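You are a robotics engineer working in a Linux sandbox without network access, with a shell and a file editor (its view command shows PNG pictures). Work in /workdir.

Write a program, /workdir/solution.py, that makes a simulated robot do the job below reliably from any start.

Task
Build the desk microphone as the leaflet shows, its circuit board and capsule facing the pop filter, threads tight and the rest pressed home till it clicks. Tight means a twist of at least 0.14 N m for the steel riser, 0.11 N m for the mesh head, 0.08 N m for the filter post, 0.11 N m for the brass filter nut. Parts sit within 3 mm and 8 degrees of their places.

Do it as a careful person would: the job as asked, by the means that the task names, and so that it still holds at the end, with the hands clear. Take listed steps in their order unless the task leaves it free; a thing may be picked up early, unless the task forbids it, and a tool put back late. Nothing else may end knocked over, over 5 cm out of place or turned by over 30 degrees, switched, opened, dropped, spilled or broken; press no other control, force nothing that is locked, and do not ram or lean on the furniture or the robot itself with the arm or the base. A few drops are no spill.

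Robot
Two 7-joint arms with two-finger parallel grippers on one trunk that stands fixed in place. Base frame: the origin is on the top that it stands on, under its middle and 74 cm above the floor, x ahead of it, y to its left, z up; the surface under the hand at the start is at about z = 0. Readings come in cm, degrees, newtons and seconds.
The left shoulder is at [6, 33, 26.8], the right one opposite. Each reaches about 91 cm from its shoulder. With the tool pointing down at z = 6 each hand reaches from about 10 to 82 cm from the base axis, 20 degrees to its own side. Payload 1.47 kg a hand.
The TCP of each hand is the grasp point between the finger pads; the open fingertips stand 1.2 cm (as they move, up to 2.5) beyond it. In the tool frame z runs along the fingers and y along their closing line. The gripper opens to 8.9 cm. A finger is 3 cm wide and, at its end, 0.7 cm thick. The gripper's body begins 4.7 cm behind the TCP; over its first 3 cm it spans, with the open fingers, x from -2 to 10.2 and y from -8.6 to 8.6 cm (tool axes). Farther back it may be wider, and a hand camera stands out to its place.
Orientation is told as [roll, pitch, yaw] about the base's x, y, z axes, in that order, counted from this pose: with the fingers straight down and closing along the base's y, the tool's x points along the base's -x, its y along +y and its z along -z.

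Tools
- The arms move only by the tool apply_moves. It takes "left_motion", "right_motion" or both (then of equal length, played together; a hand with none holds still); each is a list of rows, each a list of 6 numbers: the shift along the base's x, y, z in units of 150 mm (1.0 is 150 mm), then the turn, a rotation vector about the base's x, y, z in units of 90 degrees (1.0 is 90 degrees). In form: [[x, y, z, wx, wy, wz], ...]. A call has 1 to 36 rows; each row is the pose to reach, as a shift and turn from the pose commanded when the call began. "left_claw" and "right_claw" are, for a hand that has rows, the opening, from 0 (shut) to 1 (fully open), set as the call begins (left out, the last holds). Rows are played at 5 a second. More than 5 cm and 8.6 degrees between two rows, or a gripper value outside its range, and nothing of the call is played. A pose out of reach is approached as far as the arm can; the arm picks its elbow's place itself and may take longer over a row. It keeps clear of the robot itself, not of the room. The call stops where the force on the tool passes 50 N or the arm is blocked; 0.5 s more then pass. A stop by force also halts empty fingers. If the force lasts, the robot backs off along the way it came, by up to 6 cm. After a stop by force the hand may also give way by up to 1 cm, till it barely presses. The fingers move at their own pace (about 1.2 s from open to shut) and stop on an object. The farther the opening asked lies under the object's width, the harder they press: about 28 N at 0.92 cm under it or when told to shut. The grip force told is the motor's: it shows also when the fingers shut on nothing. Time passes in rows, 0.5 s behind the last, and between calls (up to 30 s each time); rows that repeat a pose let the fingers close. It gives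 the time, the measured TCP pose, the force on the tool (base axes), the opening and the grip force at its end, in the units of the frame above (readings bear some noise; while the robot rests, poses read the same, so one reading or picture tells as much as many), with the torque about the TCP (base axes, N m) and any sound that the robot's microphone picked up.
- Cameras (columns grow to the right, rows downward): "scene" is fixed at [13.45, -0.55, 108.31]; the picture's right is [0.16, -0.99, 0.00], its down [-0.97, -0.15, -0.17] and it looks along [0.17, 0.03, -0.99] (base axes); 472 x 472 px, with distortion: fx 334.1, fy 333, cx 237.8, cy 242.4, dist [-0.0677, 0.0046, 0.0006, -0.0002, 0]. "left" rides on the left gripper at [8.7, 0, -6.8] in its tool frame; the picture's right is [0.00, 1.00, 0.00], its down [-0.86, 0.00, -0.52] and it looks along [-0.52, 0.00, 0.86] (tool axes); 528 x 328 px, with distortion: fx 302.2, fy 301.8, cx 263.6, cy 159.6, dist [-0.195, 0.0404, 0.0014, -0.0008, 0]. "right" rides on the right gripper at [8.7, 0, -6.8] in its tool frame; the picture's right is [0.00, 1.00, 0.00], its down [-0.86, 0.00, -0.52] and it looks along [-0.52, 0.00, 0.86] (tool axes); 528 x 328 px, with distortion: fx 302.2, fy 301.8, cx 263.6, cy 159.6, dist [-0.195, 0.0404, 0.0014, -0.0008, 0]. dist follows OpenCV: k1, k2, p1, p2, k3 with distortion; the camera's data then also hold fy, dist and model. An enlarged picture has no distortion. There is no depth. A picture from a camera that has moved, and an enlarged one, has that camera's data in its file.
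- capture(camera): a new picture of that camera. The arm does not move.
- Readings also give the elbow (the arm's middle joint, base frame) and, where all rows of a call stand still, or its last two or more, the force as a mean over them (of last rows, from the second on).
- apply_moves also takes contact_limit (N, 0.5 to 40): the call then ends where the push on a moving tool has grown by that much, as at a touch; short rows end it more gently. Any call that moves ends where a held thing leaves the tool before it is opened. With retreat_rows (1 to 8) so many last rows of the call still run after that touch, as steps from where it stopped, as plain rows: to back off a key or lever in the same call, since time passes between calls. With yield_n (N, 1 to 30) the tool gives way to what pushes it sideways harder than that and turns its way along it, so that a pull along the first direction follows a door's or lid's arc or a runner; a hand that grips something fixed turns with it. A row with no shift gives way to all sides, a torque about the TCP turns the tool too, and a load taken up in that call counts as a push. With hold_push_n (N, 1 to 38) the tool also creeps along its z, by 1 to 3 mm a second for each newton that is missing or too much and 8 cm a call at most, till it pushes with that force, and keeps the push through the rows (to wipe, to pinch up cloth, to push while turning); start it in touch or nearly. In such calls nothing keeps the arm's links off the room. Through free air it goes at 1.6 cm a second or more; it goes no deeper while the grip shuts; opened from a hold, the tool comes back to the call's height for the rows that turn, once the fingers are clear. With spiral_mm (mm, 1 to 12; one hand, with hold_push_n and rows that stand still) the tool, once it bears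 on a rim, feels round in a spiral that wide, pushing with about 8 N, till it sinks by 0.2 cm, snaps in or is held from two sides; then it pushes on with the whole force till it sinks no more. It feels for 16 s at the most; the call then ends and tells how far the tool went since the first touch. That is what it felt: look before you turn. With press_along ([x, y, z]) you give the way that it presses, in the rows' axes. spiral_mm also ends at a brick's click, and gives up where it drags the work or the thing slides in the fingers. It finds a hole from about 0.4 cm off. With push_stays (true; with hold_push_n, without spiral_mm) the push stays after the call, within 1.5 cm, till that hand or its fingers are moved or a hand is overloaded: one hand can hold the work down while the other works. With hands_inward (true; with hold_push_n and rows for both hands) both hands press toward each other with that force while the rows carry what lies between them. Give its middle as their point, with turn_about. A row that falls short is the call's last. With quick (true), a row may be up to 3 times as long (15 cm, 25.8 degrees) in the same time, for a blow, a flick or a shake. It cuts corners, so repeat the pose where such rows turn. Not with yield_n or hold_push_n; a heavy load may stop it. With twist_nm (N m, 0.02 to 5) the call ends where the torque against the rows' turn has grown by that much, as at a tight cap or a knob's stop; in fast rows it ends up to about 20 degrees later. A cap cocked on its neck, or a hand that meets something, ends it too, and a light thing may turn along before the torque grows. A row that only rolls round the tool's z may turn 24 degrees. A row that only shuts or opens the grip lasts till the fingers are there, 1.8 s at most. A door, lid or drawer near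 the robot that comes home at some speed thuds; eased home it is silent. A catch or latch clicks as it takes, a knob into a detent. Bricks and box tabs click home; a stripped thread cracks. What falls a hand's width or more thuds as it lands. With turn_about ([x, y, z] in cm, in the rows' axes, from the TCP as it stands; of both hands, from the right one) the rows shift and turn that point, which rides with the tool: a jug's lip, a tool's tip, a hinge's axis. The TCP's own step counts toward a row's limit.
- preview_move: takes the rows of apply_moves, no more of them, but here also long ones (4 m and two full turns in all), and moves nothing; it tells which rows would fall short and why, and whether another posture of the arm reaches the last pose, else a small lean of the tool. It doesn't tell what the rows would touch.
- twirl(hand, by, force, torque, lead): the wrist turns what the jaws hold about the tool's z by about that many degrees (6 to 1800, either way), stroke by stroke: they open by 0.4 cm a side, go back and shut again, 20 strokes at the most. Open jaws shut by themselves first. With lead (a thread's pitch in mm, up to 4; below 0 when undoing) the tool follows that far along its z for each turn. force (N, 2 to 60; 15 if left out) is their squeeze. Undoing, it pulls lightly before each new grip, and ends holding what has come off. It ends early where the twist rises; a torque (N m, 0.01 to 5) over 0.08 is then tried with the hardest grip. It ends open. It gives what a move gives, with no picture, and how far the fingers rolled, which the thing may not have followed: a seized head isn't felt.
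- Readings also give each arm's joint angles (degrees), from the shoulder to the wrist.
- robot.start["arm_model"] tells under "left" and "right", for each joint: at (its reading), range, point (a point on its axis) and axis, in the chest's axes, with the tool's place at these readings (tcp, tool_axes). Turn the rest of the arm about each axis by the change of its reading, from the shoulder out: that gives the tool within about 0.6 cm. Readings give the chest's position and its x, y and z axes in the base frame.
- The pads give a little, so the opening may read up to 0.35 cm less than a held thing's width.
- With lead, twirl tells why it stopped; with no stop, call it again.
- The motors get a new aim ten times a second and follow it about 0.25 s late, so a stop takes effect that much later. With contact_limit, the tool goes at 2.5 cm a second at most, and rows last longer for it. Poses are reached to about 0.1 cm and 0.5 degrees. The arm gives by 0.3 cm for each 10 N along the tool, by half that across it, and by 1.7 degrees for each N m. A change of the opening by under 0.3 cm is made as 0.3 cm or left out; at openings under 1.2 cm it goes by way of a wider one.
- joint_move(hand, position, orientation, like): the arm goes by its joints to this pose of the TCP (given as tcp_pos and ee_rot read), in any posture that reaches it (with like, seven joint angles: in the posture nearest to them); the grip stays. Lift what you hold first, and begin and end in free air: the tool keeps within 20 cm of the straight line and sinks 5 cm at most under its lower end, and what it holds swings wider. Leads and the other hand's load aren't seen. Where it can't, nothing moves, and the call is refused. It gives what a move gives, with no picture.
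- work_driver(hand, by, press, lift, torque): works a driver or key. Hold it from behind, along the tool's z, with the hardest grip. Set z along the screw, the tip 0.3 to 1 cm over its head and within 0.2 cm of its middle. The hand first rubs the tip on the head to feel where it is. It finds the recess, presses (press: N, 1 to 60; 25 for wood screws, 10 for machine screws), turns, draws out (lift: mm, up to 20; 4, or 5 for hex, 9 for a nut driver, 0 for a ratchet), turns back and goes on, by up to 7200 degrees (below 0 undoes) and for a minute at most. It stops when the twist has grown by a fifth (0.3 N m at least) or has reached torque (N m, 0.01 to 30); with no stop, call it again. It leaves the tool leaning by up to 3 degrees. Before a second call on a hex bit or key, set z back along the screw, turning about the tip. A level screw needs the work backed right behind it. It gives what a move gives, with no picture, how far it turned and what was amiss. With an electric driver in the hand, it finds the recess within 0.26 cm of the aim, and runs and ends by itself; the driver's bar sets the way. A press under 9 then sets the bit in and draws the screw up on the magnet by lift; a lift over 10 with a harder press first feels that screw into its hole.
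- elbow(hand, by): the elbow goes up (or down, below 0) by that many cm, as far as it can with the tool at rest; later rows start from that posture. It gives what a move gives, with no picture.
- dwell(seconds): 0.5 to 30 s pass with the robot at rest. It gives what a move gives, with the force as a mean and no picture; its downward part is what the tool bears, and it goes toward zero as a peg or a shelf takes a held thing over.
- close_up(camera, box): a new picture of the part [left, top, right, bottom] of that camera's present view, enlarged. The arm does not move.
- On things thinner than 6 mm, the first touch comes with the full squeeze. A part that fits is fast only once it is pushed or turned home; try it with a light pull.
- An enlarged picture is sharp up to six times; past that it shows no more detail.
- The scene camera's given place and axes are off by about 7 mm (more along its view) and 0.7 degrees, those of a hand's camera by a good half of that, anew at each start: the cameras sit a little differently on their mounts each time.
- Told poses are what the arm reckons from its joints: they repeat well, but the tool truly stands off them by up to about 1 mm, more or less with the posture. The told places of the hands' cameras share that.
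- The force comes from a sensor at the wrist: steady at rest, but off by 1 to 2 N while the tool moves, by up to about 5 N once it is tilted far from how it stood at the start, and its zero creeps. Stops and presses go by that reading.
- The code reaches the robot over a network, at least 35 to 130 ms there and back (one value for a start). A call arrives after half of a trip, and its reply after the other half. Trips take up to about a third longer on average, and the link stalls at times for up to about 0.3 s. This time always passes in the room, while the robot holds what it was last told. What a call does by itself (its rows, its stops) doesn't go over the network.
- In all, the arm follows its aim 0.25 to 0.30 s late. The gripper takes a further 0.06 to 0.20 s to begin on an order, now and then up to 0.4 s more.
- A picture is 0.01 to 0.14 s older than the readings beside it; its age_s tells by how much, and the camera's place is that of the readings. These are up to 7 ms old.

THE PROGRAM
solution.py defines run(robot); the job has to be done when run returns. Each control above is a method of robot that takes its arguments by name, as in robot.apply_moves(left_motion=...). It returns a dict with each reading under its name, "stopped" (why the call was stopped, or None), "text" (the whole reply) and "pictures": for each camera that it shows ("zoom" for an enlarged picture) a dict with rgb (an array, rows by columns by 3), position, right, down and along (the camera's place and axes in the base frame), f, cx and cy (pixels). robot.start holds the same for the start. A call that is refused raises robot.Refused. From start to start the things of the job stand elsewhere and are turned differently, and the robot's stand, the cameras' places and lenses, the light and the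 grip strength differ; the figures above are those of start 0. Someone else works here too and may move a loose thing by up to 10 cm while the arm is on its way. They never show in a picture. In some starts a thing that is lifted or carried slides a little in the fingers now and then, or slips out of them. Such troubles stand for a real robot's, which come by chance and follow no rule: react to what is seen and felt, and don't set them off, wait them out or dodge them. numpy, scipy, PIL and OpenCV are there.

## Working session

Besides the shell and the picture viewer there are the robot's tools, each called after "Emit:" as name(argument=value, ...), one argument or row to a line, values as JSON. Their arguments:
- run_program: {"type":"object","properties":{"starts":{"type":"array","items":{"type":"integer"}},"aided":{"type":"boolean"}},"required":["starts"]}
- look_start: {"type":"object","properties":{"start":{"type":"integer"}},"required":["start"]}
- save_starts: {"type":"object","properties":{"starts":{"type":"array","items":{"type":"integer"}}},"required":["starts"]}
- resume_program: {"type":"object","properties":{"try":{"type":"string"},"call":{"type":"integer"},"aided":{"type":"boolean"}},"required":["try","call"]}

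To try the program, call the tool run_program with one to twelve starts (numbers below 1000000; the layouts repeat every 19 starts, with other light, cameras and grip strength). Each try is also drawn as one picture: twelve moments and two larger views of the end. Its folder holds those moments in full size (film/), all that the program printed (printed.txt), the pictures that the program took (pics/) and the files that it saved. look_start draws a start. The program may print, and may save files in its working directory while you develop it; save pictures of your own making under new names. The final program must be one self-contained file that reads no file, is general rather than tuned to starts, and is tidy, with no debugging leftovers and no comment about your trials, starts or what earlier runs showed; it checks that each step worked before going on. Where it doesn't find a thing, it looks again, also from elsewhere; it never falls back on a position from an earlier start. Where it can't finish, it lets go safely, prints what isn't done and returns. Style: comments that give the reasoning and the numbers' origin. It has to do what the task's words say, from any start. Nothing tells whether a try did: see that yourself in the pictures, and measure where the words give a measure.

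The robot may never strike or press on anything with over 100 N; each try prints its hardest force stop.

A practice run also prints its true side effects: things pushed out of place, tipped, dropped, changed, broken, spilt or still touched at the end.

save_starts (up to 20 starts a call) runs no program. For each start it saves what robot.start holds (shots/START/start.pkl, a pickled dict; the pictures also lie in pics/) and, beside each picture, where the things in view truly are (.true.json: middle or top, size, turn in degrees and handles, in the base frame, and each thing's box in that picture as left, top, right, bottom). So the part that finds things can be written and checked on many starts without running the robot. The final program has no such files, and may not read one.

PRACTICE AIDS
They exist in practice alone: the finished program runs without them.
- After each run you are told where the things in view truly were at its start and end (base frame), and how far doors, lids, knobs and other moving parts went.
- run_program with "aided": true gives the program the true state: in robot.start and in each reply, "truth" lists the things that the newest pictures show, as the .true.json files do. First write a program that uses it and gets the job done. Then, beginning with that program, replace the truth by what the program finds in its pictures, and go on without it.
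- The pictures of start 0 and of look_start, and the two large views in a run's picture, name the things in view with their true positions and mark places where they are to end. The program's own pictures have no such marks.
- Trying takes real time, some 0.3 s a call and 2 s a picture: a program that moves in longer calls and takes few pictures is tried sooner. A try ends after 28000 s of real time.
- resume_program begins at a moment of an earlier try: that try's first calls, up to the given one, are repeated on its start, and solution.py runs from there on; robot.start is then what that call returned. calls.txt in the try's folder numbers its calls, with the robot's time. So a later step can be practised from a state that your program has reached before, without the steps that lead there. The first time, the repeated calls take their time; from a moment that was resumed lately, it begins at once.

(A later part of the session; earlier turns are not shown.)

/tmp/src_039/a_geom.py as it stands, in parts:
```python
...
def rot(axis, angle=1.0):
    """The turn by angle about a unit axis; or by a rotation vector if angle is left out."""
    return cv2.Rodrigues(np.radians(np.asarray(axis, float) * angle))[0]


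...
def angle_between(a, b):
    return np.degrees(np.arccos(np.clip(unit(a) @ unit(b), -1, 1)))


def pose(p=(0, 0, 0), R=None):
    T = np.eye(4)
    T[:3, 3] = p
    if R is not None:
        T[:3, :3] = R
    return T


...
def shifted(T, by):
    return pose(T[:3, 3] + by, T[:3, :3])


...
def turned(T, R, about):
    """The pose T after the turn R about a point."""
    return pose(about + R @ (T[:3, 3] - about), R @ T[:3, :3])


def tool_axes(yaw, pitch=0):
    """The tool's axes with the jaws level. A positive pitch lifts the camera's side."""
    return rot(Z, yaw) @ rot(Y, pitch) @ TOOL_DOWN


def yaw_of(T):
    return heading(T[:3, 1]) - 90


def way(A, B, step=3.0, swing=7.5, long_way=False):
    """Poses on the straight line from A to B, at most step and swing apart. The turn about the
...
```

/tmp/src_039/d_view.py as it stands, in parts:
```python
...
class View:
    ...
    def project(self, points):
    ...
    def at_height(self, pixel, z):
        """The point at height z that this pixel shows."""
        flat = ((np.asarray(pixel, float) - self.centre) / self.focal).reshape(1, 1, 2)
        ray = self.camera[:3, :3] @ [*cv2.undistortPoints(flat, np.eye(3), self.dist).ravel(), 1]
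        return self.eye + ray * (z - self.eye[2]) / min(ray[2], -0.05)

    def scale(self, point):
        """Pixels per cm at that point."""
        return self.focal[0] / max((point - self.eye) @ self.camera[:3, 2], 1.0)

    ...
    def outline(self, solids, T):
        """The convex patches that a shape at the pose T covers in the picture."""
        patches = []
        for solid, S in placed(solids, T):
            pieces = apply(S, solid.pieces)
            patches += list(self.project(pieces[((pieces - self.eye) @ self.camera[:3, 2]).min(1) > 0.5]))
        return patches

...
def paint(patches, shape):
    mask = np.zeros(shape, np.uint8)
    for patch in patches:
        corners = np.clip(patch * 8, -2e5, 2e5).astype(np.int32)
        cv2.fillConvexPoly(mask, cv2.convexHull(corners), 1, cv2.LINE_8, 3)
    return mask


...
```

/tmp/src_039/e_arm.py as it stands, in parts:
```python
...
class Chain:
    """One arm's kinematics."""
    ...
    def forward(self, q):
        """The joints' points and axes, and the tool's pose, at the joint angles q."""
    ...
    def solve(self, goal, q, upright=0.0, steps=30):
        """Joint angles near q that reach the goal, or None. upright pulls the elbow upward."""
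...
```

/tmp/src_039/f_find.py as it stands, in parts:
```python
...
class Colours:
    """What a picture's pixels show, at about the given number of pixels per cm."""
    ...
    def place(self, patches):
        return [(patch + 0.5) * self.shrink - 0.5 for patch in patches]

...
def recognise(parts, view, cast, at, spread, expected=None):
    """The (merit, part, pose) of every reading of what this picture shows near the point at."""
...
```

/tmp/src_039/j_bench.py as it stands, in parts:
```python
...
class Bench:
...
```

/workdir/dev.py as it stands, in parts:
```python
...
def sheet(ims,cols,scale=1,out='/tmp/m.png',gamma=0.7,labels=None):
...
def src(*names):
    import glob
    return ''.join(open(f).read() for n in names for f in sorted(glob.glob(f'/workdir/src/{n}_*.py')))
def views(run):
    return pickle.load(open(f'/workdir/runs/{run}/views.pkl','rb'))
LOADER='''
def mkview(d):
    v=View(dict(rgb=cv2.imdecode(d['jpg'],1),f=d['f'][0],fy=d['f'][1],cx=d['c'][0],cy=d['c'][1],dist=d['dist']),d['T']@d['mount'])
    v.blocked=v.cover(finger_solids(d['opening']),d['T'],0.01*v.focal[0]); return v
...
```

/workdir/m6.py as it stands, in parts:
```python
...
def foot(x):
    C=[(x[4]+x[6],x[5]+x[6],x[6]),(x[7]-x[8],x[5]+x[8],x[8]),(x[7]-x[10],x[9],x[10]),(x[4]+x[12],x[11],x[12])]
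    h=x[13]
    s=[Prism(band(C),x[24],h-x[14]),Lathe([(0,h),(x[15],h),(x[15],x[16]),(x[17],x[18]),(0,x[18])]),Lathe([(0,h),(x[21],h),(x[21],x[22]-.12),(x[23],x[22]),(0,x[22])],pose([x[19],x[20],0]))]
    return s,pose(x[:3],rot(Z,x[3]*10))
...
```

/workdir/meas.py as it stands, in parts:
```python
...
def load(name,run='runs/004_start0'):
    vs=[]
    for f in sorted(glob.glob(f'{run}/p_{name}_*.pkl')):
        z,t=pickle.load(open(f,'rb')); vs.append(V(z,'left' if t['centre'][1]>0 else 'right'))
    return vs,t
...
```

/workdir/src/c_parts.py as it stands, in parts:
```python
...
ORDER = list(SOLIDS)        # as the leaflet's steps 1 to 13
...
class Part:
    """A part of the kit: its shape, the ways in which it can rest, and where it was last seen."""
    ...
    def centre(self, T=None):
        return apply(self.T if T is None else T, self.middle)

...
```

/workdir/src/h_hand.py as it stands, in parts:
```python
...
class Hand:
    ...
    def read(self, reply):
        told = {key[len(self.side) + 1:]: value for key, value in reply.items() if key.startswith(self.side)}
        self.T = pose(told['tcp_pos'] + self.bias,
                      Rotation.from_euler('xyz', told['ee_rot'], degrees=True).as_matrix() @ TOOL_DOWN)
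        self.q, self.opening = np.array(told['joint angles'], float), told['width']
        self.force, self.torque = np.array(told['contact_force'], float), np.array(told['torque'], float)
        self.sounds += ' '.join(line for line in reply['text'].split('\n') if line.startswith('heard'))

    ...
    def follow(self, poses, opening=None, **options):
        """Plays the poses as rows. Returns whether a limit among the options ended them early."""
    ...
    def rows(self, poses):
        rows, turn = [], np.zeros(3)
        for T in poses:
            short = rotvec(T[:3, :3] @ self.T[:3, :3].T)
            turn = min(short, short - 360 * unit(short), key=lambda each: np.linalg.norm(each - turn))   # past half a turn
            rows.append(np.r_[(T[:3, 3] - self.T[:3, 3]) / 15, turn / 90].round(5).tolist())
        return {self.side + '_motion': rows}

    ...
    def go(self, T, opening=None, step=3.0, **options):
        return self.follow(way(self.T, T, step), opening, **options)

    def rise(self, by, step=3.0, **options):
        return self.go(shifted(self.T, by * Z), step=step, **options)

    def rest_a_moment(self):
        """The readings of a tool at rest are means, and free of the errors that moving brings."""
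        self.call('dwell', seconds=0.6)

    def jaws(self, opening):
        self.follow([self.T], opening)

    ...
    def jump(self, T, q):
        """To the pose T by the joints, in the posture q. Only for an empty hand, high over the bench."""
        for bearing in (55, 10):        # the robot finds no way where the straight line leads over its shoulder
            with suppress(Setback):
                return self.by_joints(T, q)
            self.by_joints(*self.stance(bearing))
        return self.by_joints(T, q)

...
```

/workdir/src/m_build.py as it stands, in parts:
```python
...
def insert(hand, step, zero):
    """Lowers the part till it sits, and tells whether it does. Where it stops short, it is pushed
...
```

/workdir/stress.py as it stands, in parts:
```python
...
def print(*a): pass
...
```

```bash
cd /workdir && awk -F'[][ ]' '$2>=602 && $2<=614' runs/044_start23/detail.txt | cut -c1-230; sed -n '613,622p' runs/044_start23/calls.txt | cut -c1-300; cat src/e_arm.py src/i_room.py
```

```text
[603 1013s] carry a r 36 {} [13.12 -1.02 32.7 ] [  0.1   0.1 -20.6] F [ 0.1  0.1 -0.3] tz 0.04 w 1.36 | [13.1, -1.0, 26.6] 81.0 0 
[604 1015s] carry a r 8 {} [13.13 -1.07 19.08] [  0.4  -0.3 -20.6] F [ 0.3  0.7 -0.4] tz 0.03 w 1.36 | [13.1, -1.0, 13.0] 81.0 1 
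[608 1017s] aim a r 6 {'contact_limit': 5} [12.83 -0.81 16.56] [  0.   -0.6 -20.2] F [ 0.   0.8 -0.3] tz 0.04 w 1.36 | [12.8, -0.8, 10.5] 81.0 1 
[609 1018s] build_in d r 0 {'seconds': 0.6} [12.84 -0.8  16.59] [  0.   -0.6 -20.2] F [ 0.1  0.6 -0.5] tz 0.04 w 1.36 | [12.9, -0.8, 10.6] 81.0 1 
[610 1021s] insert a r 12 {'contact_limit': 3} [12.85 -0.78 15.72] [  0.   -0.6 -20.2] F [0.5 0.7 0.5] tz 0.03 w 1.36 | [12.9, -0.8, 9.7] 81.0 1 stopped in row 9 (right hand): the force on the tool changed by as muc
[611 1022s] insert a r 6 {'hold_push_n': 4.5} [12.87 -0.75 15.72] [ -0.1  -0.5 -20.2] F [0.  0.2 5.1] tz 0.03 w 1.36 | [12.9, -0.8, 9.7] 81.0 1 
[612 1038s] insert a r 6 {'hold_push_n': 8, 'spiral_mm': 3} [13.12 -1.03 15.03] [  0.6  -1.1 -20.7] F [0.3 1.7 0.5] tz 0.03 w 1.36 | [13.1, -1.0, 9.1] 81.0 0 stopped in row 6 (right hand): it sank and bears again, or is held fro
[613 1040s] insert a r 3 {} [13.12 -1.03 15.03] [  0.5  -1.1 -20.7] F [0.2 1.7 0.2] tz 0.02 w 1.36 | [13.1, -1.0, 9.1] 81.0 0 
[614 1041s] build_in a r 3 {} [13.12 -1.   15.03] [  0.4  -1.2 -20.7] F [ 1.3 -1.  -1.7] tz 0.03 w 1.36 | [13.1, -1.0, 9.1] 81.0 0 
613 1039.6 s apply_moves
614 1040.8 s apply_moves
615 1047.4 s apply_moves
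616 1048.8 s apply_moves
617 1051.6 s apply_moves
618 1053.0 s apply_moves
619 1056.2 s apply_moves
620 1057.8 s apply_moves
621 1060.7 s apply_moves
622 1062.1 s apply_moves
# ======================================================================================
# The arms: kinematics from the robot's own model, and the hand's outline.
# ======================================================================================
FULL_OPENING = 8.9
JOINT_MARGIN = 3.0      # degrees: the robot's choice of posture differs from Chain's by about 2


def tip_reach(opening):
    """How far the fingertips stand beyond the TCP (found by touching the bench with them)."""
    return float(np.interp(opening, [0, 1, 2, 3, 4, 5, 7, 8.9], [2.42, 2.46, 2.49, 2.47, 2.38, 2.26, 1.82, 1.17]))


def hand_shape(opening, load=None):
    """The hand and what it holds, as (pose, boxes) pairs. Boxes are alike on both sides of y, and are rows of
    low corner, high corner and rounding. The sizes were felt out by touching the bench with the hand."""
    tip, half = tip_reach(opening), opening / 2
    boxes = [[-1.55, half, tip - 4.0, 1.55, half + 0.6, tip, 0],            # fingertip
             [-1.5, half, tip - 5.0, 1.5, half + 1.4, tip - 0.95, 0],       # finger
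             [-1.7, half, tip - 7.0, 1.7, half + 2.4, tip - 3.9, 0],        # linkage
             [-1.7, half, tip - 8.0, 1.7, half + 4.0, tip - 5.5, 0],
             [-1.7, 0, -9.0, 1.7, min(half + 5.2, 8.6), -4.2, 0],           # knuckle
             [-2.0, 0, -8.0, 2.0, 5.3, -4.7, 0],                            # body
             [-1.75, 0, -15.0, 1.75, 3.3, -8.0, 2.0],
             [-5.55, 0, -15.0, 0, 1.65, -8.4, 0],                           # cable guard
             [3.0, 0, -10.0, 9.8, 1.0, -7.8, 1.6],                          # camera
             [0, 0, -27.0, 0, 0, -15.0, 4.2]]                               # wrist
    shape = [(pose(), np.array(boxes))]
    if load:
        half = load.part.corners.max(0) - load.part.middle
        shape.append((load.G @ pose(load.part.middle), np.array([[*(-half * [1, 0, 1]), *half, 0]])))
    return shape


class Chain:
    """One arm's kinematics."""

    def __init__(self, model, chest):
        self.at = np.array(model['at'], float)
        self.limits = np.array(model['range'], float)
        self.points = apply(chest, model['point'])
        self.axes = unit(np.array(model['axis']) @ chest[:3, :3].T)
        self.tool = chest @ pose(model['tcp'], Rotation.from_matrix(np.array(model['tool_axes']).T).as_matrix())
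        self.shoulder = self.points[1]

    def forward(self, q):
        """The joints' points and axes, and the tool's pose, at the joint angles q."""
        R, t = np.eye(3), np.zeros(3)
        points, axes = np.empty((7, 3)), np.empty((7, 3))
        for i in range(7):
            points[i], axes[i] = R @ self.points[i] + t, R @ self.axes[i]
            R = R @ rot(self.axes[i], q[i] - self.at[i])
            t = points[i] - R @ self.points[i]
        return points, axes, pose(t, R) @ self.tool

    def solve(self, goal, q, upright=0.0, steps=30):
        """Joint angles near q that reach the goal, or None. upright pulls the elbow upward."""
        q = np.array(q, float)
        lever = 20.0    # cm: weighs a turn against a shift
        for _ in range(steps):
            points, axes, T = self.forward(q)
            turn = np.radians(rotvec(goal[:3, :3] @ T[:3, :3].T))
            miss = np.r_[goal[:3, 3] - T[:3, 3], lever * turn]
            J = np.vstack([np.cross(axes, T[:3, 3] - points).T, lever * axes.T])
            solver = J.T @ np.linalg.inv(J @ J.T + np.eye(6))
            wish = np.zeros(7)
            wish[2] = -np.radians(q[2]) * upright
            step = np.degrees(solver @ miss + wish - solver @ (J @ wish))
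            if np.linalg.norm(miss) < 0.05 and np.abs(step).max() < 1:
                return q
            q = q + step * min(1.0, 25 / np.abs(step).max())
        return q if np.linalg.norm(miss) < 0.3 else None

    def margin(self, q):
        return min((q - self.limits[:, 0]).min(), (self.limits[:, 1] - q).min())


# ======================================================================================
# What stands in the hand's way, as balls: rows of x, y, z and radius.
# ======================================================================================
ROOMY = 4.0         # cm: a gap counts no more for being wider than this
CELL = 1.5          # cm: the grid on which the leaflet, the bin and the like are mapped
LOW = 14.0          # only the pale leaflet is taller than this; the soldering station comes next, at 13.5
HIGH = 36.0         # the TCP's height for free moves: 10 cm over the tallest thing, the leaflet


def balls(points, radius):
    return np.c_[points, np.full(len(points), radius)]


def rod(a, b, radius):
    return balls(np.linspace(a, b, int(np.linalg.norm(np.subtract(a, b)) / (0.6 * radius)) + 2), radius)


# The scene camera's mast: foot, bracket and pole, measured in pictures.
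MAST = np.vstack([rod((0, 0, 0), (0, 0, 4), 5.5), rod((-9, 0, 8), (5, 0, 8), 4.0), rod((0, 0, 10), (-6, 0, 70), 3.0)])


class Clutter:
    """The space ahead of the robot counts as filled until the bench has been seen through it."""

    def __init__(self):
        self.cells = np.moveaxis(np.mgrid[26:86:CELL, -75:76:CELL, 1:28:CELL], 0, -1)
        self.filled = np.ones(self.cells.shape[:3], bool)
        self.balls = np.zeros((0, 4))

    def carve(self, view, bare, low):
        """The masks tell which pixels show the bare bench, and which show nothing taller than LOW."""
        cells = self.cells[self.filled]
        pixels = view.project(cells)
        seen = view.shows(pixels)
        at = tuple(pixels[seen].round().astype(int).T[::-1])
        seen[seen] = bare[at] | (low[at] & (cells[seen, 2] > LOW))
        self.filled[self.filled] = ~seen
        # Nothing floats, or stands out from its base by more than two cells.
        self.filled &= binary_dilation(self.filled[..., 0], np.ones((5, 5)))[..., None]
        for k in range(1, self.filled.shape[2]):
            self.filled[..., k] &= binary_dilation(self.filled[..., k - 1], np.ones((3, 3)))
        self.balls = balls(self.cells[self.filled & ~binary_erosion(self.filled, border_value=1)], 0.8 * CELL)


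def gap(T, shape, things):
    """The least distance between the things and a hand at the pose T."""
    least = ROOMY
    for place, boxes in shape:
        local = apply(inv(T @ place), things[:, :3])
        local[:, 1] = np.abs(local[:, 1])
        low, high, rounding = boxes[:, :3], boxes[:, 3:6], boxes[:, 6:]
        near = np.ones(len(things), bool)
        for k, (a, b) in enumerate(zip((low - rounding).min(0), (high + rounding).max(0))):
            near &= np.abs(local[:, k] - (a + b) / 2) < things[:, 3] + ROOMY + (b - a) / 2
        outside = np.maximum(np.maximum(low[:, None] - local[near], local[near] - high[:, None]), 0)
        least = (np.linalg.norm(outside, axis=2) - rounding - things[near, 3]).min(initial=least)
    return least


def headroom(T, shape):
    """How high over the bench the lowest point of a hand at the pose T is."""
    heights = []
    for place, boxes in shape:
        up = (T @ place)[2]
        sides = np.minimum(boxes[:, :3] * up[:3], boxes[:, 3:6] * up[:3])
        sides[:, 1] = -boxes[:, 4] * abs(up[1])
        heights.append(up[3] + (sides.sum(1) - boxes[:, 6]).min())
    return min(heights)


def is_clear(poses, shape, things, least=0.2):
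    """Whether the way on from the first pose keeps its distance: the least at its ends, up to 1.2 cm between."""
    for k in sorted(range(1, len(poses)), key=lambda k: abs(k - len(poses) / 2)):
        to_end = min(np.linalg.norm(poses[k][:3, 3] - end[:3, 3]) for end in (poses[0], poses[-1]))
        wanted = min(1.2, least + 0.08 * to_end)
        if headroom(poses[k], shape) < wanted - 0.4 or gap(poses[k], shape, things) < wanted:
            return False
    return True


def traced(chain, q, poses, things):
    """The posture after following the poses from q; None if the arm can't, or has no room."""
    things = things[things[:, 2] + things[:, 3] > 4]
    girths = np.r_[7.5, 7.5, np.full(11, 5.5)]      # the upper arm's and the forearm's radius, with 1 cm to spare
    for T in poses[::2] + poses[-1:]:
        before, q = q, chain.solve(T, q)
        if q is None or chain.margin(q) < JOINT_MARGIN or np.abs(q - before).max() > 45:
            return None
        joints, axes, _ = chain.forward(q)
        forearm = joints[4] + np.outer(np.arange(0, 31, 6), axes[4]) * np.sign(axes[4] @ (joints[3] - joints[4]))
        wrist = [forearm[:2] + side * axes[5] for side in (-5.5, 5.5)]      # its housing bulges along the sixth axis
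        arm = np.vstack([np.linspace(joints[1], joints[3], 4)[2:], forearm, *wrist, joints[6] - 9 * T[:3, 2]])
        if arm[:, 2].min() < 7 or (cdist(things[:, :3], arm) - girths - things[:, 3:]).min() < 0:
            return None
    return q


def upright(T):
    return pose(T[:3, 3], tool_axes(yaw_of(T)))


def through(*poses):
    """The way from the first pose through all the others. A pause at each keeps the arm from cutting the corner."""
    return [T for A, B in zip(poses, poses[1:]) if not alike(A, B, 0.01, 0.1) for T in way(A, B) + [B]]


def roomward(chain, T):
    """The level direction from T toward more room: off the arm's own column, off the robot, or off the leaflet."""
    off = (T[:3, 3] - chain.shoulder) * [1, 1, 0]
    return unit(off) if np.linalg.norm(off) < 20 else X * (int(T[0, 3] < 32) - int(T[0, 3] > 44))


def round_column(chain, poses):
    """The way through the poses, bent so that it stays 24 cm off the arm's own shoulder, if its ends do."""
    spans = [np.linalg.norm((T[:3, 3] - chain.shoulder)[:2]) for T in poses]
    least = min(24, spans[0], spans[-1])
    bent = [shifted(T, (T[:3, 3] - chain.shoulder) * [1, 1, 0] * max(0, least / span - 1)) for T, span in zip(poses, spans)]
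    return [T for A, B in zip(bent, bent[1:]) for T in way(A, B)]


def ways_up(chain, q, T, shape, things):
    """Clear ways from T to where the hand may swing freely, each with the posture there. In a tight place,
    a way leads out of that before the hand is raised; far from the shoulder, it leads toward that."""
    inward = (chain.shoulder - T[:3, 3]) * [0, 1, 0]
    for (up, out), share in product(((0, 0), (8, 0), (16, 0), (2, 8), (16, 10), (8, 16)), (0, 0.35)[:1 + (abs(inward[1]) > 35)]):
        bend = shifted(T, Z * np.clip(HIGH - T[2, 3], 0, up) + out * roomward(chain, T))
        top = np.maximum(bend[:3, 3] + share * inward, [22, -np.inf, HIGH])
        poses = through(T, bend, pose(top, tool_axes(yaw_of(T))))
        if is_clear([T] + poses, shape, things):
            q_top = traced(chain, q, poses, things)
            if q_top is not None:
                yield poses, q_top
```

```bash
cd /workdir && cat > /tmp/t.py <<'E'
from dev import *
exec(src(*'abcdefghijk')); exec(LOADER)
import pickle
V=views('044_start23')
d=[v for v in V if v['n']==607][0]
st=pickle.load(open('shots/4/start.pkl','rb'))
ch=Chain(st['arm_model']['right'],pose(st['chest position'],np.array(st['chest axes']).T))
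print(ch.limits.T)
q=d['q']; print(q)
for z in (15.0,14.1):
  for yaw in range(-20,-171,-30):
    q=ch.solve(pose([13.2,-0.9,z],tool_axes(yaw)),q); j=ch.forward(q)[0]; print(z,yaw,q.round(0),j[3].round(0),j[5].round(0))
  q=d['q']
E
OMP_NUM_THREADS=1 timeout 200 python3 -c "import sys; sys.path.insert(0,'.'); exec(open('/tmp/t.py').read())"; cat src/a_geom.py | sed -n 1,112p | grep -n "^def \|^[A-Z]" ; ls runs/044_start23 | head -20
```

```text
[[-175. -116. -175.   -3. -175.  -95. -175.]
 [ 175.  118.  175.  181.  175.  178.  175.]]
[ 63.3 -26.8  13.5 148.2   6.7  57.8 -87.5]
15.0 -20 [ 63. -22.  14. 152.   7.  50. -88.] [  2. -38.  56.] [11. -8. 40.]
15.0 -50 [ 58. -23.  19. 152.   9.  50. -60.] [  1. -38.  56.] [11. -8. 40.]
15.0 -80 [ 53. -23.  24. 152.  12.  50. -32.] [ -0. -37.  56.] [10. -8. 40.]
15.0 -110 [ 48. -24.  29. 151.  15.  51.  -5.] [ -1. -37.  55.] [10. -8. 40.]
15.0 -140 [ 43. -26.  34. 151.  18.  52.  23.] [ -2. -37.  55.] [10. -8. 40.]
15.0 -170 [ 37. -27.  40. 151.  22.  53.  50.] [ -4. -36.  55.] [ 9. -7. 40.]
14.1 -20 [ 63. -21.  14. 153.   7.  48. -88.] [  2. -38.  56.] [11. -8. 39.]
14.1 -50 [ 58. -21.  19. 152.   9.  48. -60.] [  1. -37.  56.] [11. -8. 39.]
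14.1 -80 [ 53. -22.  24. 152.  12.  49. -32.] [  0. -37.  56.] [10. -8. 39.]
14.1 -110 [ 48. -23.  29. 152.  15.  49.  -4.] [ -1. -37.  56.] [10. -8. 39.]
14.1 -140 [ 43. -24.  34. 152.  18.  50.  23.] [ -2. -36.  55.] [10. -8. 39.]
14.1 -170 [ 38. -26.  40. 152.  21.  51.  51.] [ -3. -36.  55.] [ 9. -8. 39.]
15:X, Y, Z = np.eye(3)
16:TOOL_DOWN = np.diag([-1.0, 1.0, -1.0])      # the tool's axes at [roll, pitch, yaw] = 0
19:def unit(v):
24:def wrap(angle, period=360.0):
28:def heading(v):
32:def level(angle):
37:def rot(axis, angle=1.0):
42:def rotvec(R):
46:def angle_between(a, b):
50:def pose(p=(0, 0, 0), R=None):
58:def inv(T):
62:def apply(T, points):
66:def shifted(T, by):
70:def at_height(T, z):
74:def turned(T, R, about):
79:def tool_axes(yaw, pitch=0):
84:def yaw_of(T):
88:def way(A, B, step=3.0, swing=7.5, long_way=False):
99:def apart(A, B):
104:def alike(A, B, shift, turn):
108:def align(a, b):
calls.txt
clutter.npy
detail.txt
film
film.png
log.txt
pics
printed.txt
solution.py
views.pkl
```

```bash
cd /workdir && cat mk2.sh && cat > exp1.py <<'E'

def run(robot):
    np.set_printoptions(precision=2, suppress=True, linewidth=200)
    out = open('log.txt', 'w')
    b = Bench(robot); h = b.hands[1]
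    for k in b.hands: k.rise(max(0, 40 - k.height))
    b.hands[0].jump(*b.hands[0].rest)
    T = pose([13.2, -0.9, 36], tool_axes(-20.6))
    h.jump(T, h.chain.solve(T, [63.3, -26.8, 13.5, 148.2, 6.7, 57.8, -87.5]))
    h.jaws(2.4)
    def say(t): print(t, h.T[:3, 3], round(yaw_of(h.T)), h.q.round(0), h.force, h.stopped, file=out, flush=True)
    for z in (15.0, 14.2, 13.5):
        h.go(at_height(T, z)); say(f'down {z}')
        c = at_height(T, z)
        for pace, by in ((6, 150), (22, -150), (20, 150), (8, -150)):
            n = int(np.ceil(abs(by) / pace))
            c0 = pose(c[:3, 3], tool_axes(yaw_of(h.T)))
            poses = way(h.T, c0, 1.0) + [turned(c0, rot(Z, -by * (k + 1) / n), c[:3, 3]) for k in range(n)]
            print(robot.preview_move(**h.rows(poses))['text'][-250:], file=out)
            try: h.follow(poses + poses[-1:] * 3)
            except Setback as e: print(e, file=out)
            say(f'roll {pace} {by}')
E
./mk2.sh exp1.py
```

```text
#!/bin/sh
# ./mk2.sh [extra files] -> solution.py = src pieces + extras
cd /workdir; cat src/[a-z]_*.py "$@" > solution.py
```

Emit:
run_program(
  starts=[23],
  aided=true,
)

```text
start 23: the program ran to its end; ended at 68 s after 32 calls; force stops 0; side effects: none; picture: runs/045_start23/film.png
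truly, at the start (base frame, cm): cast microphone foot middle [20.1, -3.8, 1.4], turned 119.0 degrees; circuit board middle [33.1, 5.0, 2.0], turned 164.0 degrees; blue body sleeve middle [38.3, 27.9, 2.5], turned 168.0 degrees; red trim ring middle [46.6, -23.3, 0.3], turned 134.0 degrees; pop filter middle [25.1, -37.6, 3.9], turned 0.0 degrees; steel riser middle [31.8, -27.8, 1.1], turned -71.0 degrees; shock mount middle [16.8, 23.9, 1.3], turned 42.0 degrees; microphone frame middle [39.9, -12.8, 2.0], turned 166.0 degrees; copper capsule deck middle [42.7, 10.4, 1.4], turned -59.0 degrees; gold capsule middle [54.8, -13.5, 0.7], turned 15.0 degrees; mesh head middle [15.2, -25.4, 2.1], turned 127.0 degrees; filter post middle [38.6, -20.9, 7.2], turned -59.0 degrees; brass filter nut middle [33.5, -18.9, 0.7], turned 89.0 degrees; leaflet middle [64.5, 14.1, 13.3], turned -101.0 degrees; solder station heat knob middle [63.0, -54.1, 2.8], turned to 0.0 degrees (shut 0.0, open 270.0)
truly, at the end (base frame, cm): cast microphone foot middle [20.1, -3.8, 1.4], turned 119.0 degrees; circuit board middle [33.1, 5.0, 2.0], turned 164.0 degrees; blue body sleeve middle [38.3, 27.9, 2.5], turned 168.0 degrees; red trim ring middle [46.6, -23.3, 0.3], turned 134.0 degrees; pop filter middle [25.1, -37.6, 3.9], turned 0.0 degrees; steel riser middle [31.8, -27.8, 1.1], turned -71.0 degrees; shock mount middle [16.8, 23.9, 1.3], turned 42.0 degrees; microphone frame middle [39.9, -12.8, 2.0], turned 166.0 degrees; copper capsule deck middle [42.7, 10.4, 1.4], turned -59.0 degrees; gold capsule middle [54.8, -13.5, 0.7], turned 15.0 degrees; mesh head middle [15.2, -25.4, 2.1], turned 127.0 degrees; filter post middle [38.6, -20.9, 7.2], turned -59.0 degrees; brass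 filter nut middle [33.5, -18.9, 0.7], turned 89.0 degrees
truly, parts that move: solder station heat knob turns from 0 (shut) to 270 (open) degrees: 0 at the start, 0 to 0 on the way, 0 at the end
```

```bash
cd /workdir && cat runs/045_start23/log.txt | cut -c1-260
```

```text
down 15.0 [13.25 -0.91 15.06] -21 [ 62. -22.  15. 152.   7.  50. -88.] [-0.3 -0.5  0. ] 
every row is in reach
roll 6 150 [13.21 -0.93 14.98] -170 [ 36. -28.  41. 151.  23.  53.  50.] [-0.2  0.1 -0.2] 
every row is in reach
roll 22 -150 [13.19 -0.89 15.  ] -21 [ 63. -22.  14. 152.   7.  50. -88.] [-0.7  0.2 -0.2] 
every row is in reach
roll 20 150 [13.22 -0.92 14.97] -171 [ 36. -28.  40. 151.  23.  53.  50.] [-0.2 -0.1  0. ] 
every row is in reach
roll 8 -150 [13.18 -0.89 15.05] -21 [ 63. -22.  14. 152.   7.  50. -87.] [-0.1  0.3 -0.1] 
down 14.2 [13.18 -0.89 14.16] -21 [ 63. -21.  14. 152.   7.  48. -87.] [-0.3  0.5  0.3] 
every row is in reach
roll 6 150 [13.23 -0.9  14.2 ] -170 [ 37. -26.  40. 152.  22.  51.  50.] [-0.3  0.1 -0.1] 
every row is in reach
roll 22 -150 [13.18 -0.92 14.19] -20 [ 63. -21.  14. 153.   7.  48. -87.] [-0.6  0.3 -0.2] 
every row is in reach
roll 20 150 [13.2  -0.81 14.24] -170 [ 37. -26.  40. 152.  22.  51.  50.] [-0.3  0.2 -0.3] 
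every row is in reach
roll 8 -150 [13.21 -0.96 14.19] -21 [ 64. -21.  14. 153.   7.  48. -88.] [-0.2  0.2 -0.2] 
down 13.5 [13.22 -0.91 13.53] -21 [ 63. -20.  14. 153.   7.  47. -87.] [-0.3  0.6 -0.3] 
every row is in reach
roll 6 150 [13.19 -0.86 13.46] -170 [ 38. -25.  40. 152.  21.  49.  51.] [-0.3  0.3  0. ] 
every row is in reach
roll 22 -150 [13.16 -0.88 13.53] -21 [ 64. -20.  14. 153.   7.  47. -88.] [-0.3  0.  -0.1] 
every row is in reach
roll 20 150 [13.2  -0.96 13.5 ] -170 [ 38. -25.  40. 152.  21.  49.  51.] [-0.3 -0.1 -0.2] 
every row is in reach
roll 8 -150 [13.21 -0.91 13.5 ] -21 [ 63. -20.  14. 153.   7.  46. -88.] [0.1 0.1 0.3] 
```

```bash
cd /workdir && cat > exp1.py <<'E'

def run(robot):
    np.set_printoptions(precision=2, suppress=True, linewidth=200)
    out = open('log.txt', 'w')
    b = Bench(robot); h = b.hands[1]
    for k in b.hands: k.rise(max(0, 40 - k.height))
    b.hands[0].jump(*b.hands[0].rest)
    T = pose([21.9, -4.98, 36], tool_axes(-20.6))
    h.jump(T, h.chain.solve(T, [63.3, -26.8, 13.5, 148.2, 6.7, 57.8, -87.5]))
    h.jaws(2.4)
    def say(t): print(t, h.T[:3, 3], round(yaw_of(h.T)), h.force, h.stopped, file=out, flush=True)
    h.go(at_height(T, 4.25)); say('down')
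    for off in (0.15, 0.3, 0.5):
        h.jaws(0); say('shut')
        axis = h.T[:3, 3] + [off, 0, 0]; home = h.T
        poses = [turned(h.T, rot(Z, -6 * (k + 1)), axis) for k in range(15)]
        try: h.follow(poses + poses[-1:], hold_push_n=3)
        except Setback as e: print(e, file=out)
        say(f'rolled, sent to {poses[-1][:3, 3]}')
        h.jaws(4); say('opened')
        h.rest_a_moment(); say('dwell')
        h.follow([h.T] * 3); say('still')
        up = shifted(h.T, 3 * Z)
        h.go(up); say(f'up, sent to {up[:3, 3]}')
        h.go(at_height(home, 7.25)); say(f'back, sent to {home[:3, 3]}')
        r = robot.capture(camera='right')
        f = [t for t in r['truth'] if 'foot' in t['name']][0]
        c = np.array(f['centre']) - rot(Z, f['yaw']) @ [1.9, 1.0, 0]
        h.go(pose([*c[:2], 4.25], tool_axes(-20.6)))
E
./mk2.sh exp1.py
```

```text
(no output)
```

Emit:
run_program(
  starts=[23],
  aided=true,
)

```text
start 23: the program ran to its end; ended at 56 s after 33 calls; force stops 0; side effects: none; picture: runs/046_start23/film.png
truly, at the start (base frame, cm): cast microphone foot middle [20.1, -3.8, 1.4], turned 119.0 degrees; circuit board middle [33.1, 5.0, 2.0], turned 164.0 degrees; blue body sleeve middle [38.3, 27.9, 2.5], turned 168.0 degrees; red trim ring middle [46.6, -23.3, 0.3], turned 134.0 degrees; pop filter middle [25.1, -37.6, 3.9], turned 0.0 degrees; steel riser middle [31.8, -27.8, 1.1], turned -71.0 degrees; shock mount middle [16.8, 23.9, 1.3], turned 42.0 degrees; microphone frame middle [39.9, -12.8, 2.0], turned 166.0 degrees; copper capsule deck middle [42.7, 10.4, 1.4], turned -59.0 degrees; gold capsule middle [54.8, -13.5, 0.7], turned 15.0 degrees; mesh head middle [15.2, -25.4, 2.1], turned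 127.0 degrees; filter post middle [38.6, -20.9, 7.2], turned -59.0 degrees; brass filter nut middle [33.5, -18.9, 0.7], turned 89.0 degrees; leaflet middle [64.5, 14.1, 13.3], turned -101.0 degrees; solder station heat knob middle [63.0, -54.1, 2.8], turned to 0.0 degrees (shut 0.0, open 270.0)
truly, at the end (base frame, cm): cast microphone foot middle [20.1, -3.8, 1.4], turned 119.0 degrees; circuit board middle [33.1, 5.0, 2.0], turned 164.0 degrees; blue body sleeve middle [38.3, 27.9, 2.5], turned 168.0 degrees; red trim ring middle [46.6, -23.3, 0.3], turned 134.0 degrees; pop filter middle [25.1, -37.6, 3.9], turned 0.0 degrees; steel riser middle [31.8, -27.8, 1.1], turned -71.0 degrees; shock mount middle [16.8, 23.9, 1.3], turned 42.0 degrees; microphone frame middle [39.9, -12.8, 2.0], turned 166.0 degrees; copper capsule deck middle [42.7, 10.4, 1.4], turned -59.0 degrees; gold capsule middle [54.8, -13.5, 0.7], turned 15.0 degrees; mesh head middle [15.2, -25.4, 2.1], turned 127.0 degrees; filter post middle [38.6, -20.9, 7.2], turned -59.0 degrees; brass filter nut middle [33.5, -18.9, 0.7], turned 89.0 degrees
truly, parts that move: solder station heat knob turns from 0 (shut) to 270 (open) degrees: 0 at the start, 0 to 0 on the way, 0 at the end
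```

```bash
cd /workdir && cat runs/046_start23/log.txt | cut -c1-260
```

```text
down [21.94 -5.    4.31] -21 [-0.3 -0.3  0.1] 
shut [21.93 -5.07  4.29] -21 [-0.7 -2.1  0.6] 
rolled, sent to [22.08 -4.92  4.29] [21.97 -4.81  4.22] -110 [-6.3 -0.4  2.7] 
opened [21.97 -4.81  4.22] -110 [-0.2 -0.1 -0.3] 
dwell [21.97 -4.81  4.22] -110 [-0.2 -0.2 -0.6] 
still [21.97 -4.81  4.22] -110 [-0.3 -0.1 -0.4] 
up, sent to [21.97 -4.81  7.22] [22.06 -4.89  7.15] -111 [0.  0.8 0.4] 
back, sent to [21.93 -5.07  4.29] [22.01 -5.02  7.22] -20 [-0.3  0.7  0.2] 
shut [21.86 -5.04  4.23] -21 [-0.5 -1.1  0. ] 
rolled, sent to [22.16 -4.74  4.23] [21.97 -4.72  4.17] -110 [-5.  -1.4  1.2] 
opened [21.97 -4.72  4.17] -110 [-0.3 -0.3 -0.2] 
dwell [21.97 -4.72  4.17] -110 [-0.5 -0.2 -0.3] 
still [21.97 -4.72  4.17] -110 [-0.4 -0.1 -0.4] 
up, sent to [21.97 -4.72  7.17] [22.09 -4.7   7.13] -111 [-0.7  0.2  0.1] 
back, sent to [21.86 -5.04  4.23] [21.92 -5.04  7.27] -20 [-0.3  0.1  0.3] 
shut [21.84 -5.06  4.16] -21 [-1.4 -2.2  0.9] 
rolled, sent to [22.34 -4.56  4.16] [22.02 -4.64  4.12] -111 [-8.9 -3.5  5.5] 
opened [22.01 -4.65  4.11] -111 [-0.4 -0.1  0.1] 
dwell [22.02 -4.65  4.11] -111 [-0.5 -0.2  0. ] 
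still [22.02 -4.65  4.11] -111 [-0.3  0.1  0.3] 
up, sent to [22.02 -4.65  7.11] [22.43 -4.48  7.18] -111 [-0.7 -0.4  0.3] 
back, sent to [21.84 -5.06  4.16] [21.81 -5.05  7.2 ] -21 [-0.3  0.6 -0.1] 
```

```bash
cd /workdir
cat > /tmp/t.py <<'E'
from dev import *
exec(src(*'abcdefghijk')); exec(LOADER)
V=views('044_start29')
ds=[v for v in V if v['n'] in (346,347,348)]
ims=[]
for d in ds:
    v=mkview(d); ims.append(v.rgb)
    if d['n']==347:
        parts=[Part(n) for n in ('sleeve','head','ring','deck','mount')]
        for m,p,T in recognise(parts,v,d['cast'],np.array([26,20.,0]),1.5): print(round(m,2),p.name,p.centre(T),angle_between(T[:3,2],Z).round())
        shrink=min(1,7/v.scale([26,20.,0])); c=Colours(v,d['cast'],v.scale([26,20.,0])*shrink,shrink)
        ims.append(cv2.resize(np.dstack([c.hues['blue']*255,c.bench*128,(c.evidence+1)*127]).astype(np.uint8),(528,328)))
        print(d['truth'].get('sleeve'))
sheet(ims,2)
E
OMP_NUM_THREADS=1 timeout 200 python3 -c "import sys; sys.path.insert(0,'.'); exec(open('/tmp/t.py').read())"
```

```text
1.48 head [25.099 20.235  2.749] 180.0
1.38 sleeve [25.111 20.238  2.5  ] 0.0
0.89 head [25.121 20.244  2.751] 0.0
0.72 head [26.146 20.347  2.03 ] 90.0
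0.68 head [26.189 20.307  2.03 ] 90.0
0.61 head [25.671 20.691  2.03 ] 90.0
0.61 sleeve [25.979 20.368  2.04 ] 90.0
0.6 sleeve [25.977 20.366  2.04 ] 90.0
0.58 head [26.093 20.452  2.03 ] 90.0
0.58 sleeve [25.79  20.661  2.04 ] 90.0
0.58 sleeve [25.791 20.658  2.04 ] 90.0
{'name': 'blue body sleeve', 'centre': [25.2, 20.2, 2.5], 'size': [4.1, 4.1, 5.0], 'yaw': 103.0, 'tilt': 0, 'foot_top_z': [0.0, 5.0]}
```

View /tmp/m.png

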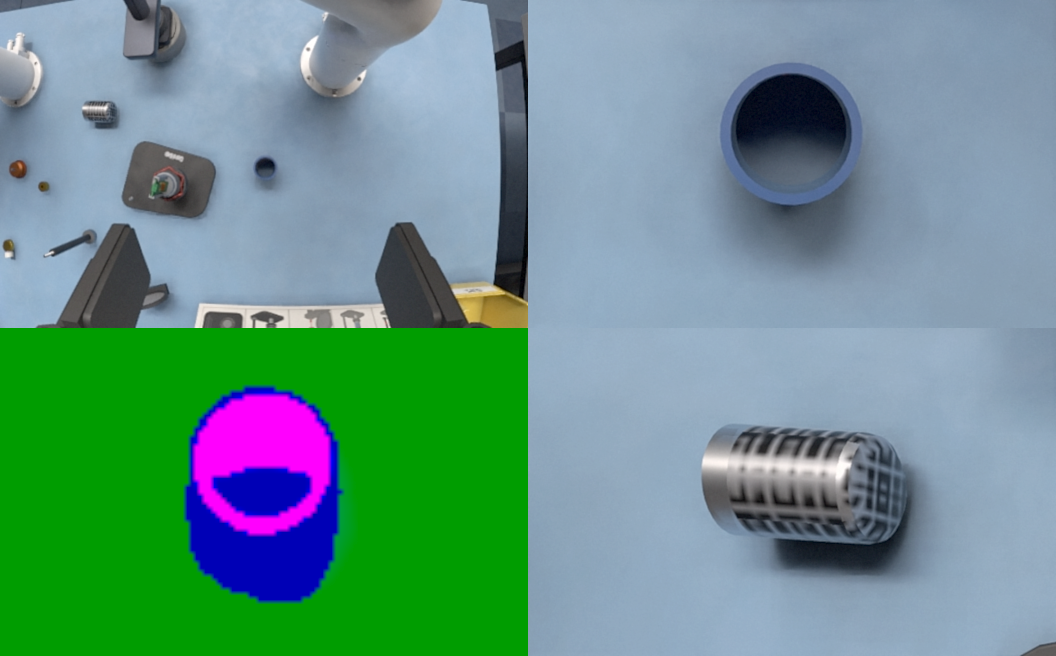

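```bash
cd /workdir && cat > /tmp/t.py <<'E'
from dev import *
exec(src(*'abcdefghijk')); exec(LOADER)
import glob,collections
P={n:Part(n) for n in ORDER}
res=collections.defaultdict(list)
for run in sorted(glob.glob('runs/044_start*')+glob.glob('runs/039_start*')):
    V=views(run[5:])
    for d in V[:200]:
        if not d['tag'].endswith('identify') or d['cast'] is None: continue
        v=None
        for n in ('head','riser','frame','post','filter','sleeve'):
            T=d['poses'].get(n); t=d['truth'].get(n)
            if T is None or t is None or np.linalg.norm(P[n].centre(T)-t['centre'])>0.6: continue
            v=v or mkview(d)
            c=P[n].centre(T); px=v.project(c)
            if abs(px-[264,164]).max()>90: continue
            sh=min(1,7/v.scale(c)); col=Colours(v,d['cast'],v.scale(c)*sh,sh)
            m=paint(col.place(v.outline(P[n].solids,T)),col.bench.shape)>0
            res[n].append(col.hues['blue'][m].mean())
for n,a in res.items(): print(n,len(a),np.percentile(a,[0,10,50,90,99,100]))
E
OMP_NUM_THREADS=1 timeout 500 python3 -c "import sys; sys.path.insert(0,'.'); exec(open('/tmp/t.py').read())"
```

```text
riser 92 [0.    0.    0.    0.    0.003 0.008]
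frame 76 [0. 0. 0. 0. 0. 0.]
sleeve 26 [0.603 0.649 0.674 0.803 0.902 0.92 ]
head 69 [0.    0.    0.    0.007 0.021 0.024]
post 31 [0.    0.    0.    0.003 0.006 0.007]
filter 29 [0. 0. 0. 0. 0. 0.]
```

```bash
cd /workdir && cat src/d_view.py
```

```text
# ======================================================================================
# Pictures, and fitting a known shape to the edges in them.
# ======================================================================================
WIDTH, HEIGHT = 528, 328    # px, of every picture from a hand's camera


class View:
    """A picture with the pose of its camera (x to the right, y down, z along the view)."""

    def __init__(self, picture, camera):
        self.rgb = picture['rgb']
        self.camera, self.eye = camera, camera[:3, 3]
        self.focal = np.array([picture['f'], picture.get('fy', picture['f'])], float)
        self.centre = np.array([picture['cx'], picture['cy']], float)
        self.dist = np.array(picture.get('dist', np.zeros(5)), float)
        # The root evens out the grain, so that an edge counts alike in light and shade.
        self.tone = np.sqrt(cv2.GaussianBlur(self.rgb.astype(np.float32), (0, 0), 1.0) + 4)
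        self.blocked = np.zeros((HEIGHT, WIDTH), bool)      # where the hand hides the room
        self.fields = {}

    def project(self, points):
        q = (np.asarray(points, float) - self.eye) @ self.camera[:3, :3]
        xy = q[..., :2] / np.maximum(q[..., 2:], 0.5)
        if self.dist.any():
            k1, k2, p1, p2, _ = self.dist
            x, y = xy[..., 0], xy[..., 1]
            r2 = np.minimum(x * x + y * y, 2.0)     # the lens model ends just outside the picture
            grow = 1 + k1 * r2 + k2 * r2 * r2 + 2 * p1 * y + 2 * p2 * x
            xy = np.stack([x * grow + p2 * r2, y * grow + p1 * r2], -1)
        return xy * self.focal + self.centre

    def at_height(self, pixel, z):
        """The point at height z that this pixel shows."""
        flat = ((np.asarray(pixel, float) - self.centre) / self.focal).reshape(1, 1, 2)
        ray = self.camera[:3, :3] @ [*cv2.undistortPoints(flat, np.eye(3), self.dist).ravel(), 1]
        return self.eye + ray * (z - self.eye[2]) / min(ray[2], -0.05)

    def scale(self, point):
        """Pixels per cm at that point."""
        return self.focal[0] / max((point - self.eye) @ self.camera[:3, 2], 1.0)

    def shows(self, pixels, margin=3):
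        """Which pixels lie in the picture, and not behind the hand."""
        inside = ((pixels >= margin) & (pixels < [WIDTH - 1 - margin, HEIGHT - 1 - margin])).all(-1)
        at = np.clip(pixels + 0.5, 0, [WIDTH - 1, HEIGHT - 1]).astype(int)
        return inside & ~self.blocked[at[..., 1], at[..., 0]]

    def outline(self, solids, T):
        """The convex patches that a shape at the pose T covers in the picture."""
        patches = []
        for solid, S in placed(solids, T):
            pieces = apply(S, solid.pieces)
            patches += list(self.project(pieces[((pieces - self.eye) @ self.camera[:3, 2]).min(1) > 0.5]))
        return patches

    def cover(self, solids, T, grow=0):
        mask = paint(self.outline(solids, T), (HEIGHT, WIDTH))
        return (cv2.dilate(mask, disc(grow)) if grow else mask) > 0

    def normals(self, points, ways):
        """The pixels of edge points, and the directions across their edges."""
        pixels = self.project(points)
        return pixels, unit(self.project(points + 0.01 * ways) - pixels)[:, ::-1] * [1, -1]

    def nearest_edges(self, pixels, across, reach):
        """For each point: how far across its edge the best edge of the picture lies, and how clear it is."""
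        steps = np.arange(-reach - 1, reach + 1.01, 0.5)
        lines = pixels[:, None] + across[:, None] * steps[:, None]
        profile = 0
        for aside in (-2, 0, 2):    # the mean along the edge calms the grain
            at = (lines + aside * (across[:, ::-1] * [1, -1])[:, None]).astype(np.float32)
            profile = profile + cv2.remap(self.tone, at, None, cv2.INTER_LINEAR, None, cv2.BORDER_REPLICATE) / 3
        slope = np.linalg.norm(profile[:, 2:] - profile[:, :-2], axis=2)
        before, here, after, steps = slope[:, :-2], slope[:, 1:-1], slope[:, 2:], steps[2:-2]
        merit = (here >= before) * (here >= after) * here / (here + FAINT) * np.exp(-(steps / reach) ** 2)
        best = np.arange(len(merit)), merit.argmax(1)
        a, b, c = before[best], here[best], after[best]
        offset = steps[best[1]] + 0.5 * np.clip(0.5 * (a - c) / (a - 2 * b + c - 1e-9), -1, 1)
        return offset, b * b / (b * b + FAINT ** 2) * (merit[best] > 0)

    def edge_field(self, blur):
        """The edges' directions as complex numbers of twice their angle, up to 1 long. Texture and
        grain point all ways and so cancel out; an edge counts the same whichever side is the brighter."""
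        if blur not in self.fields:
            soft = cv2.GaussianBlur(self.tone, (0, 0), 0.8)
            du, dv = cv2.Sobel(soft, -1, 1, 0) / 8, cv2.Sobel(soft, -1, 0, 1) / 8
            field = np.dstack([(du * du - dv * dv).sum(2), 2 * (du * dv).sum(2)])
            field /= (du * du + dv * dv).sum(2)[..., None] + (0.6 * FAINT) ** 2
            crest = cv2.Canny((du * 1000).astype(np.int16), (dv * 1000).astype(np.int16), 30, 50, L2gradient=True)
            field[self.blocked | (crest == 0)] = 0
            field = cv2.GaussianBlur(field, (0, 0), blur) * np.float32(2.3 * blur)     # 1 again on a clean edge
            field /= np.maximum(np.linalg.norm(field, axis=2, keepdims=True), 1)
            field = cv2.copyMakeBorder(field, 1, 1, 1, 1, cv2.BORDER_CONSTANT, value=0)
            self.fields[blur] = field.view(np.complex64)[..., 0]
        return self.fields[blur]

    def support(self, pixels, across, blur):
        """How well the picture bears out an edge at each of these points, from -1 to 1."""
        u, v = np.moveaxis(np.clip(pixels + 1.5, 0, [WIDTH + 1, HEIGHT + 1]).astype(np.int16), -1, 0)
        return (self.edge_field(blur)[v, u] * (across[..., 0] - 1j * across[..., 1]).astype(np.complex64) ** 2).real


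FAINT = 0.25    # a slope of View.tone per pixel, some three times that of the grain


def disc(radius):
    return cv2.getStructuringElement(cv2.MORPH_ELLIPSE, (2 * int(radius) + 1,) * 2)


def paint(patches, shape):
    mask = np.zeros(shape, np.uint8)
    for patch in patches:
        corners = np.clip(patch * 8, -2e5, 2e5).astype(np.int32)
        cv2.fillConvexPoly(mask, cv2.convexHull(corners), 1, cv2.LINE_8, 3)
    return mask


def freedom(shifts=(), turns=(), shift=0.01, turn=0.1, lever=(0, 0, 0)):
    """How unsure a pose is, as a covariance: by shift (cm) and turn (degrees) in all ways, and more along
    or about the given vectors, whose lengths tell by how much. The lever leads from the turns' pivot to the pose."""
    ways = [np.r_[v, 0, 0, 0] for v in shifts] + [np.r_[np.cross(np.radians(v), lever), v] for v in turns]
    return np.diag([shift ** 2] * 3 + [turn ** 2] * 3) + sum(np.outer(v, v) for v in ways)


def settle(sight, T, plane, reach, axis=Z, swing=0):
    """The pose near T at which a shape's edges are best borne out by one picture. All shifts within
    reach along the plane's two vectors are tried, with all turns within swing about the axis."""
    view, edges = sight
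    points, ways = edges(T)
    seen = np.flatnonzero(view.shows(view.project(points), -20))
    if len(seen) < 8:
        return T
    seen = seen[::max(1, len(seen) // 120)]
    points, ways, middle = points[seen], ways[seen], points[seen].mean(0)
    step = max(2.0 / view.scale(middle), reach / 10)
    line = np.arange(-int(reach / step), int(reach / step) + 1) * step
    grid = np.stack(np.meshgrid(line, line), -1).reshape(-1, 2)
    grid = grid[np.hypot(*grid.T) <= reach + step / 2]
    shifts = (view.project(middle + grid @ np.array(plane)) - view.project(middle)).astype(np.float32)
    count = int(np.radians(swing) * np.linalg.norm(points - middle, axis=1).max() / (1.5 * step))
    best = -np.inf, T
    for angle in np.linspace(-swing, swing, 2 * count + 1) if count else [0]:
        R = rot(axis, angle)
        pixels, across = view.normals(middle + (points - middle) @ R.T, ways @ R.T)
        merit = view.support(pixels.astype(np.float32) + shifts[:, None], across, 1.8).mean(1)
        merit -= 0.03 * ((grid ** 2).sum(1) / reach ** 2 + (angle / max(swing, 1)) ** 2)    # of equals, the nearest
        if merit.max() > best[0]:
            best = merit.max(), shifted(turned(T, R, middle), grid[merit.argmax()] @ np.array(plane))
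    return best[1]


def fit_edges(sights, T, unsure, reach=0.15):
    """Moves the pose T so that a shape's edges fall on those in the pictures.

    sights: (view, edges) pairs, where edges(T) gives the points and directions to be seen.
    reach: how far off (cm) the edges may be at first. Returns the pose, and how well the
    pictures bear out its edges (0 for a wrong pose, 0.5 to 1 for a right one).
    """
    stiffness, moved, support = np.linalg.inv(unsure), np.zeros(6), []
    for k, reach in enumerate(np.minimum(reach, [1, 0.12, 0.08, 0.06, 0.04, 0.04])):
        if k % 3 == 0:
            drawn, drawn_at = [edges(T) for _, edges in sights], inv(T)
        rows, misses, weights, support = [], [], [], []
        for (view, _), (points, ways) in zip(sights, drawn):
            points, ways = apply(T @ drawn_at, points), ways @ (T @ drawn_at)[:3, :3].T
            seen = view.shows(view.project(points))
            if seen.sum() < 8:
                continue
            points, (pixels, across) = points[seen], view.normals(points[seen], ways[seen])
            scale = view.scale(points.mean(0))
            near = max(reach * scale, 2.0)
            offset, clear = view.nearest_edges(pixels, across, near)
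            clear *= np.clip(view.support(pixels + across * offset[:, None], across, 1.0), 0, 1)
            support.append(view.support(pixels, across, 1.0))
            pull = np.stack([((view.project(points + 0.01 * e) - pixels) * across).sum(1) for e in np.eye(3)], 1) * 100
            rows.append(np.c_[pull, np.radians(np.cross(points - T[:3, 3], pull))] / scale)
            misses.append(offset / scale)
            # The errors of a picture's points go together; they count as 20 readings of 0.02 cm each.
            weights.append(clear / (1 + (offset / (0.4 * near)) ** 2) * 20 / len(points) / max(0.02, reach / 3) ** 2)
        if not rows:
            return T, 0.0
        J, miss, weight = np.vstack(rows), np.concatenate(misses), np.concatenate(weights)
        step = np.linalg.solve(J.T @ (J * weight[:, None]) + stiffness, J.T @ (weight * miss) - stiffness @ moved)
        moved += step
        T = pose(T[:3, 3] + step[:3], rot(step[3:]) @ T[:3, :3])
    return T, float(np.concatenate(support).mean())
```

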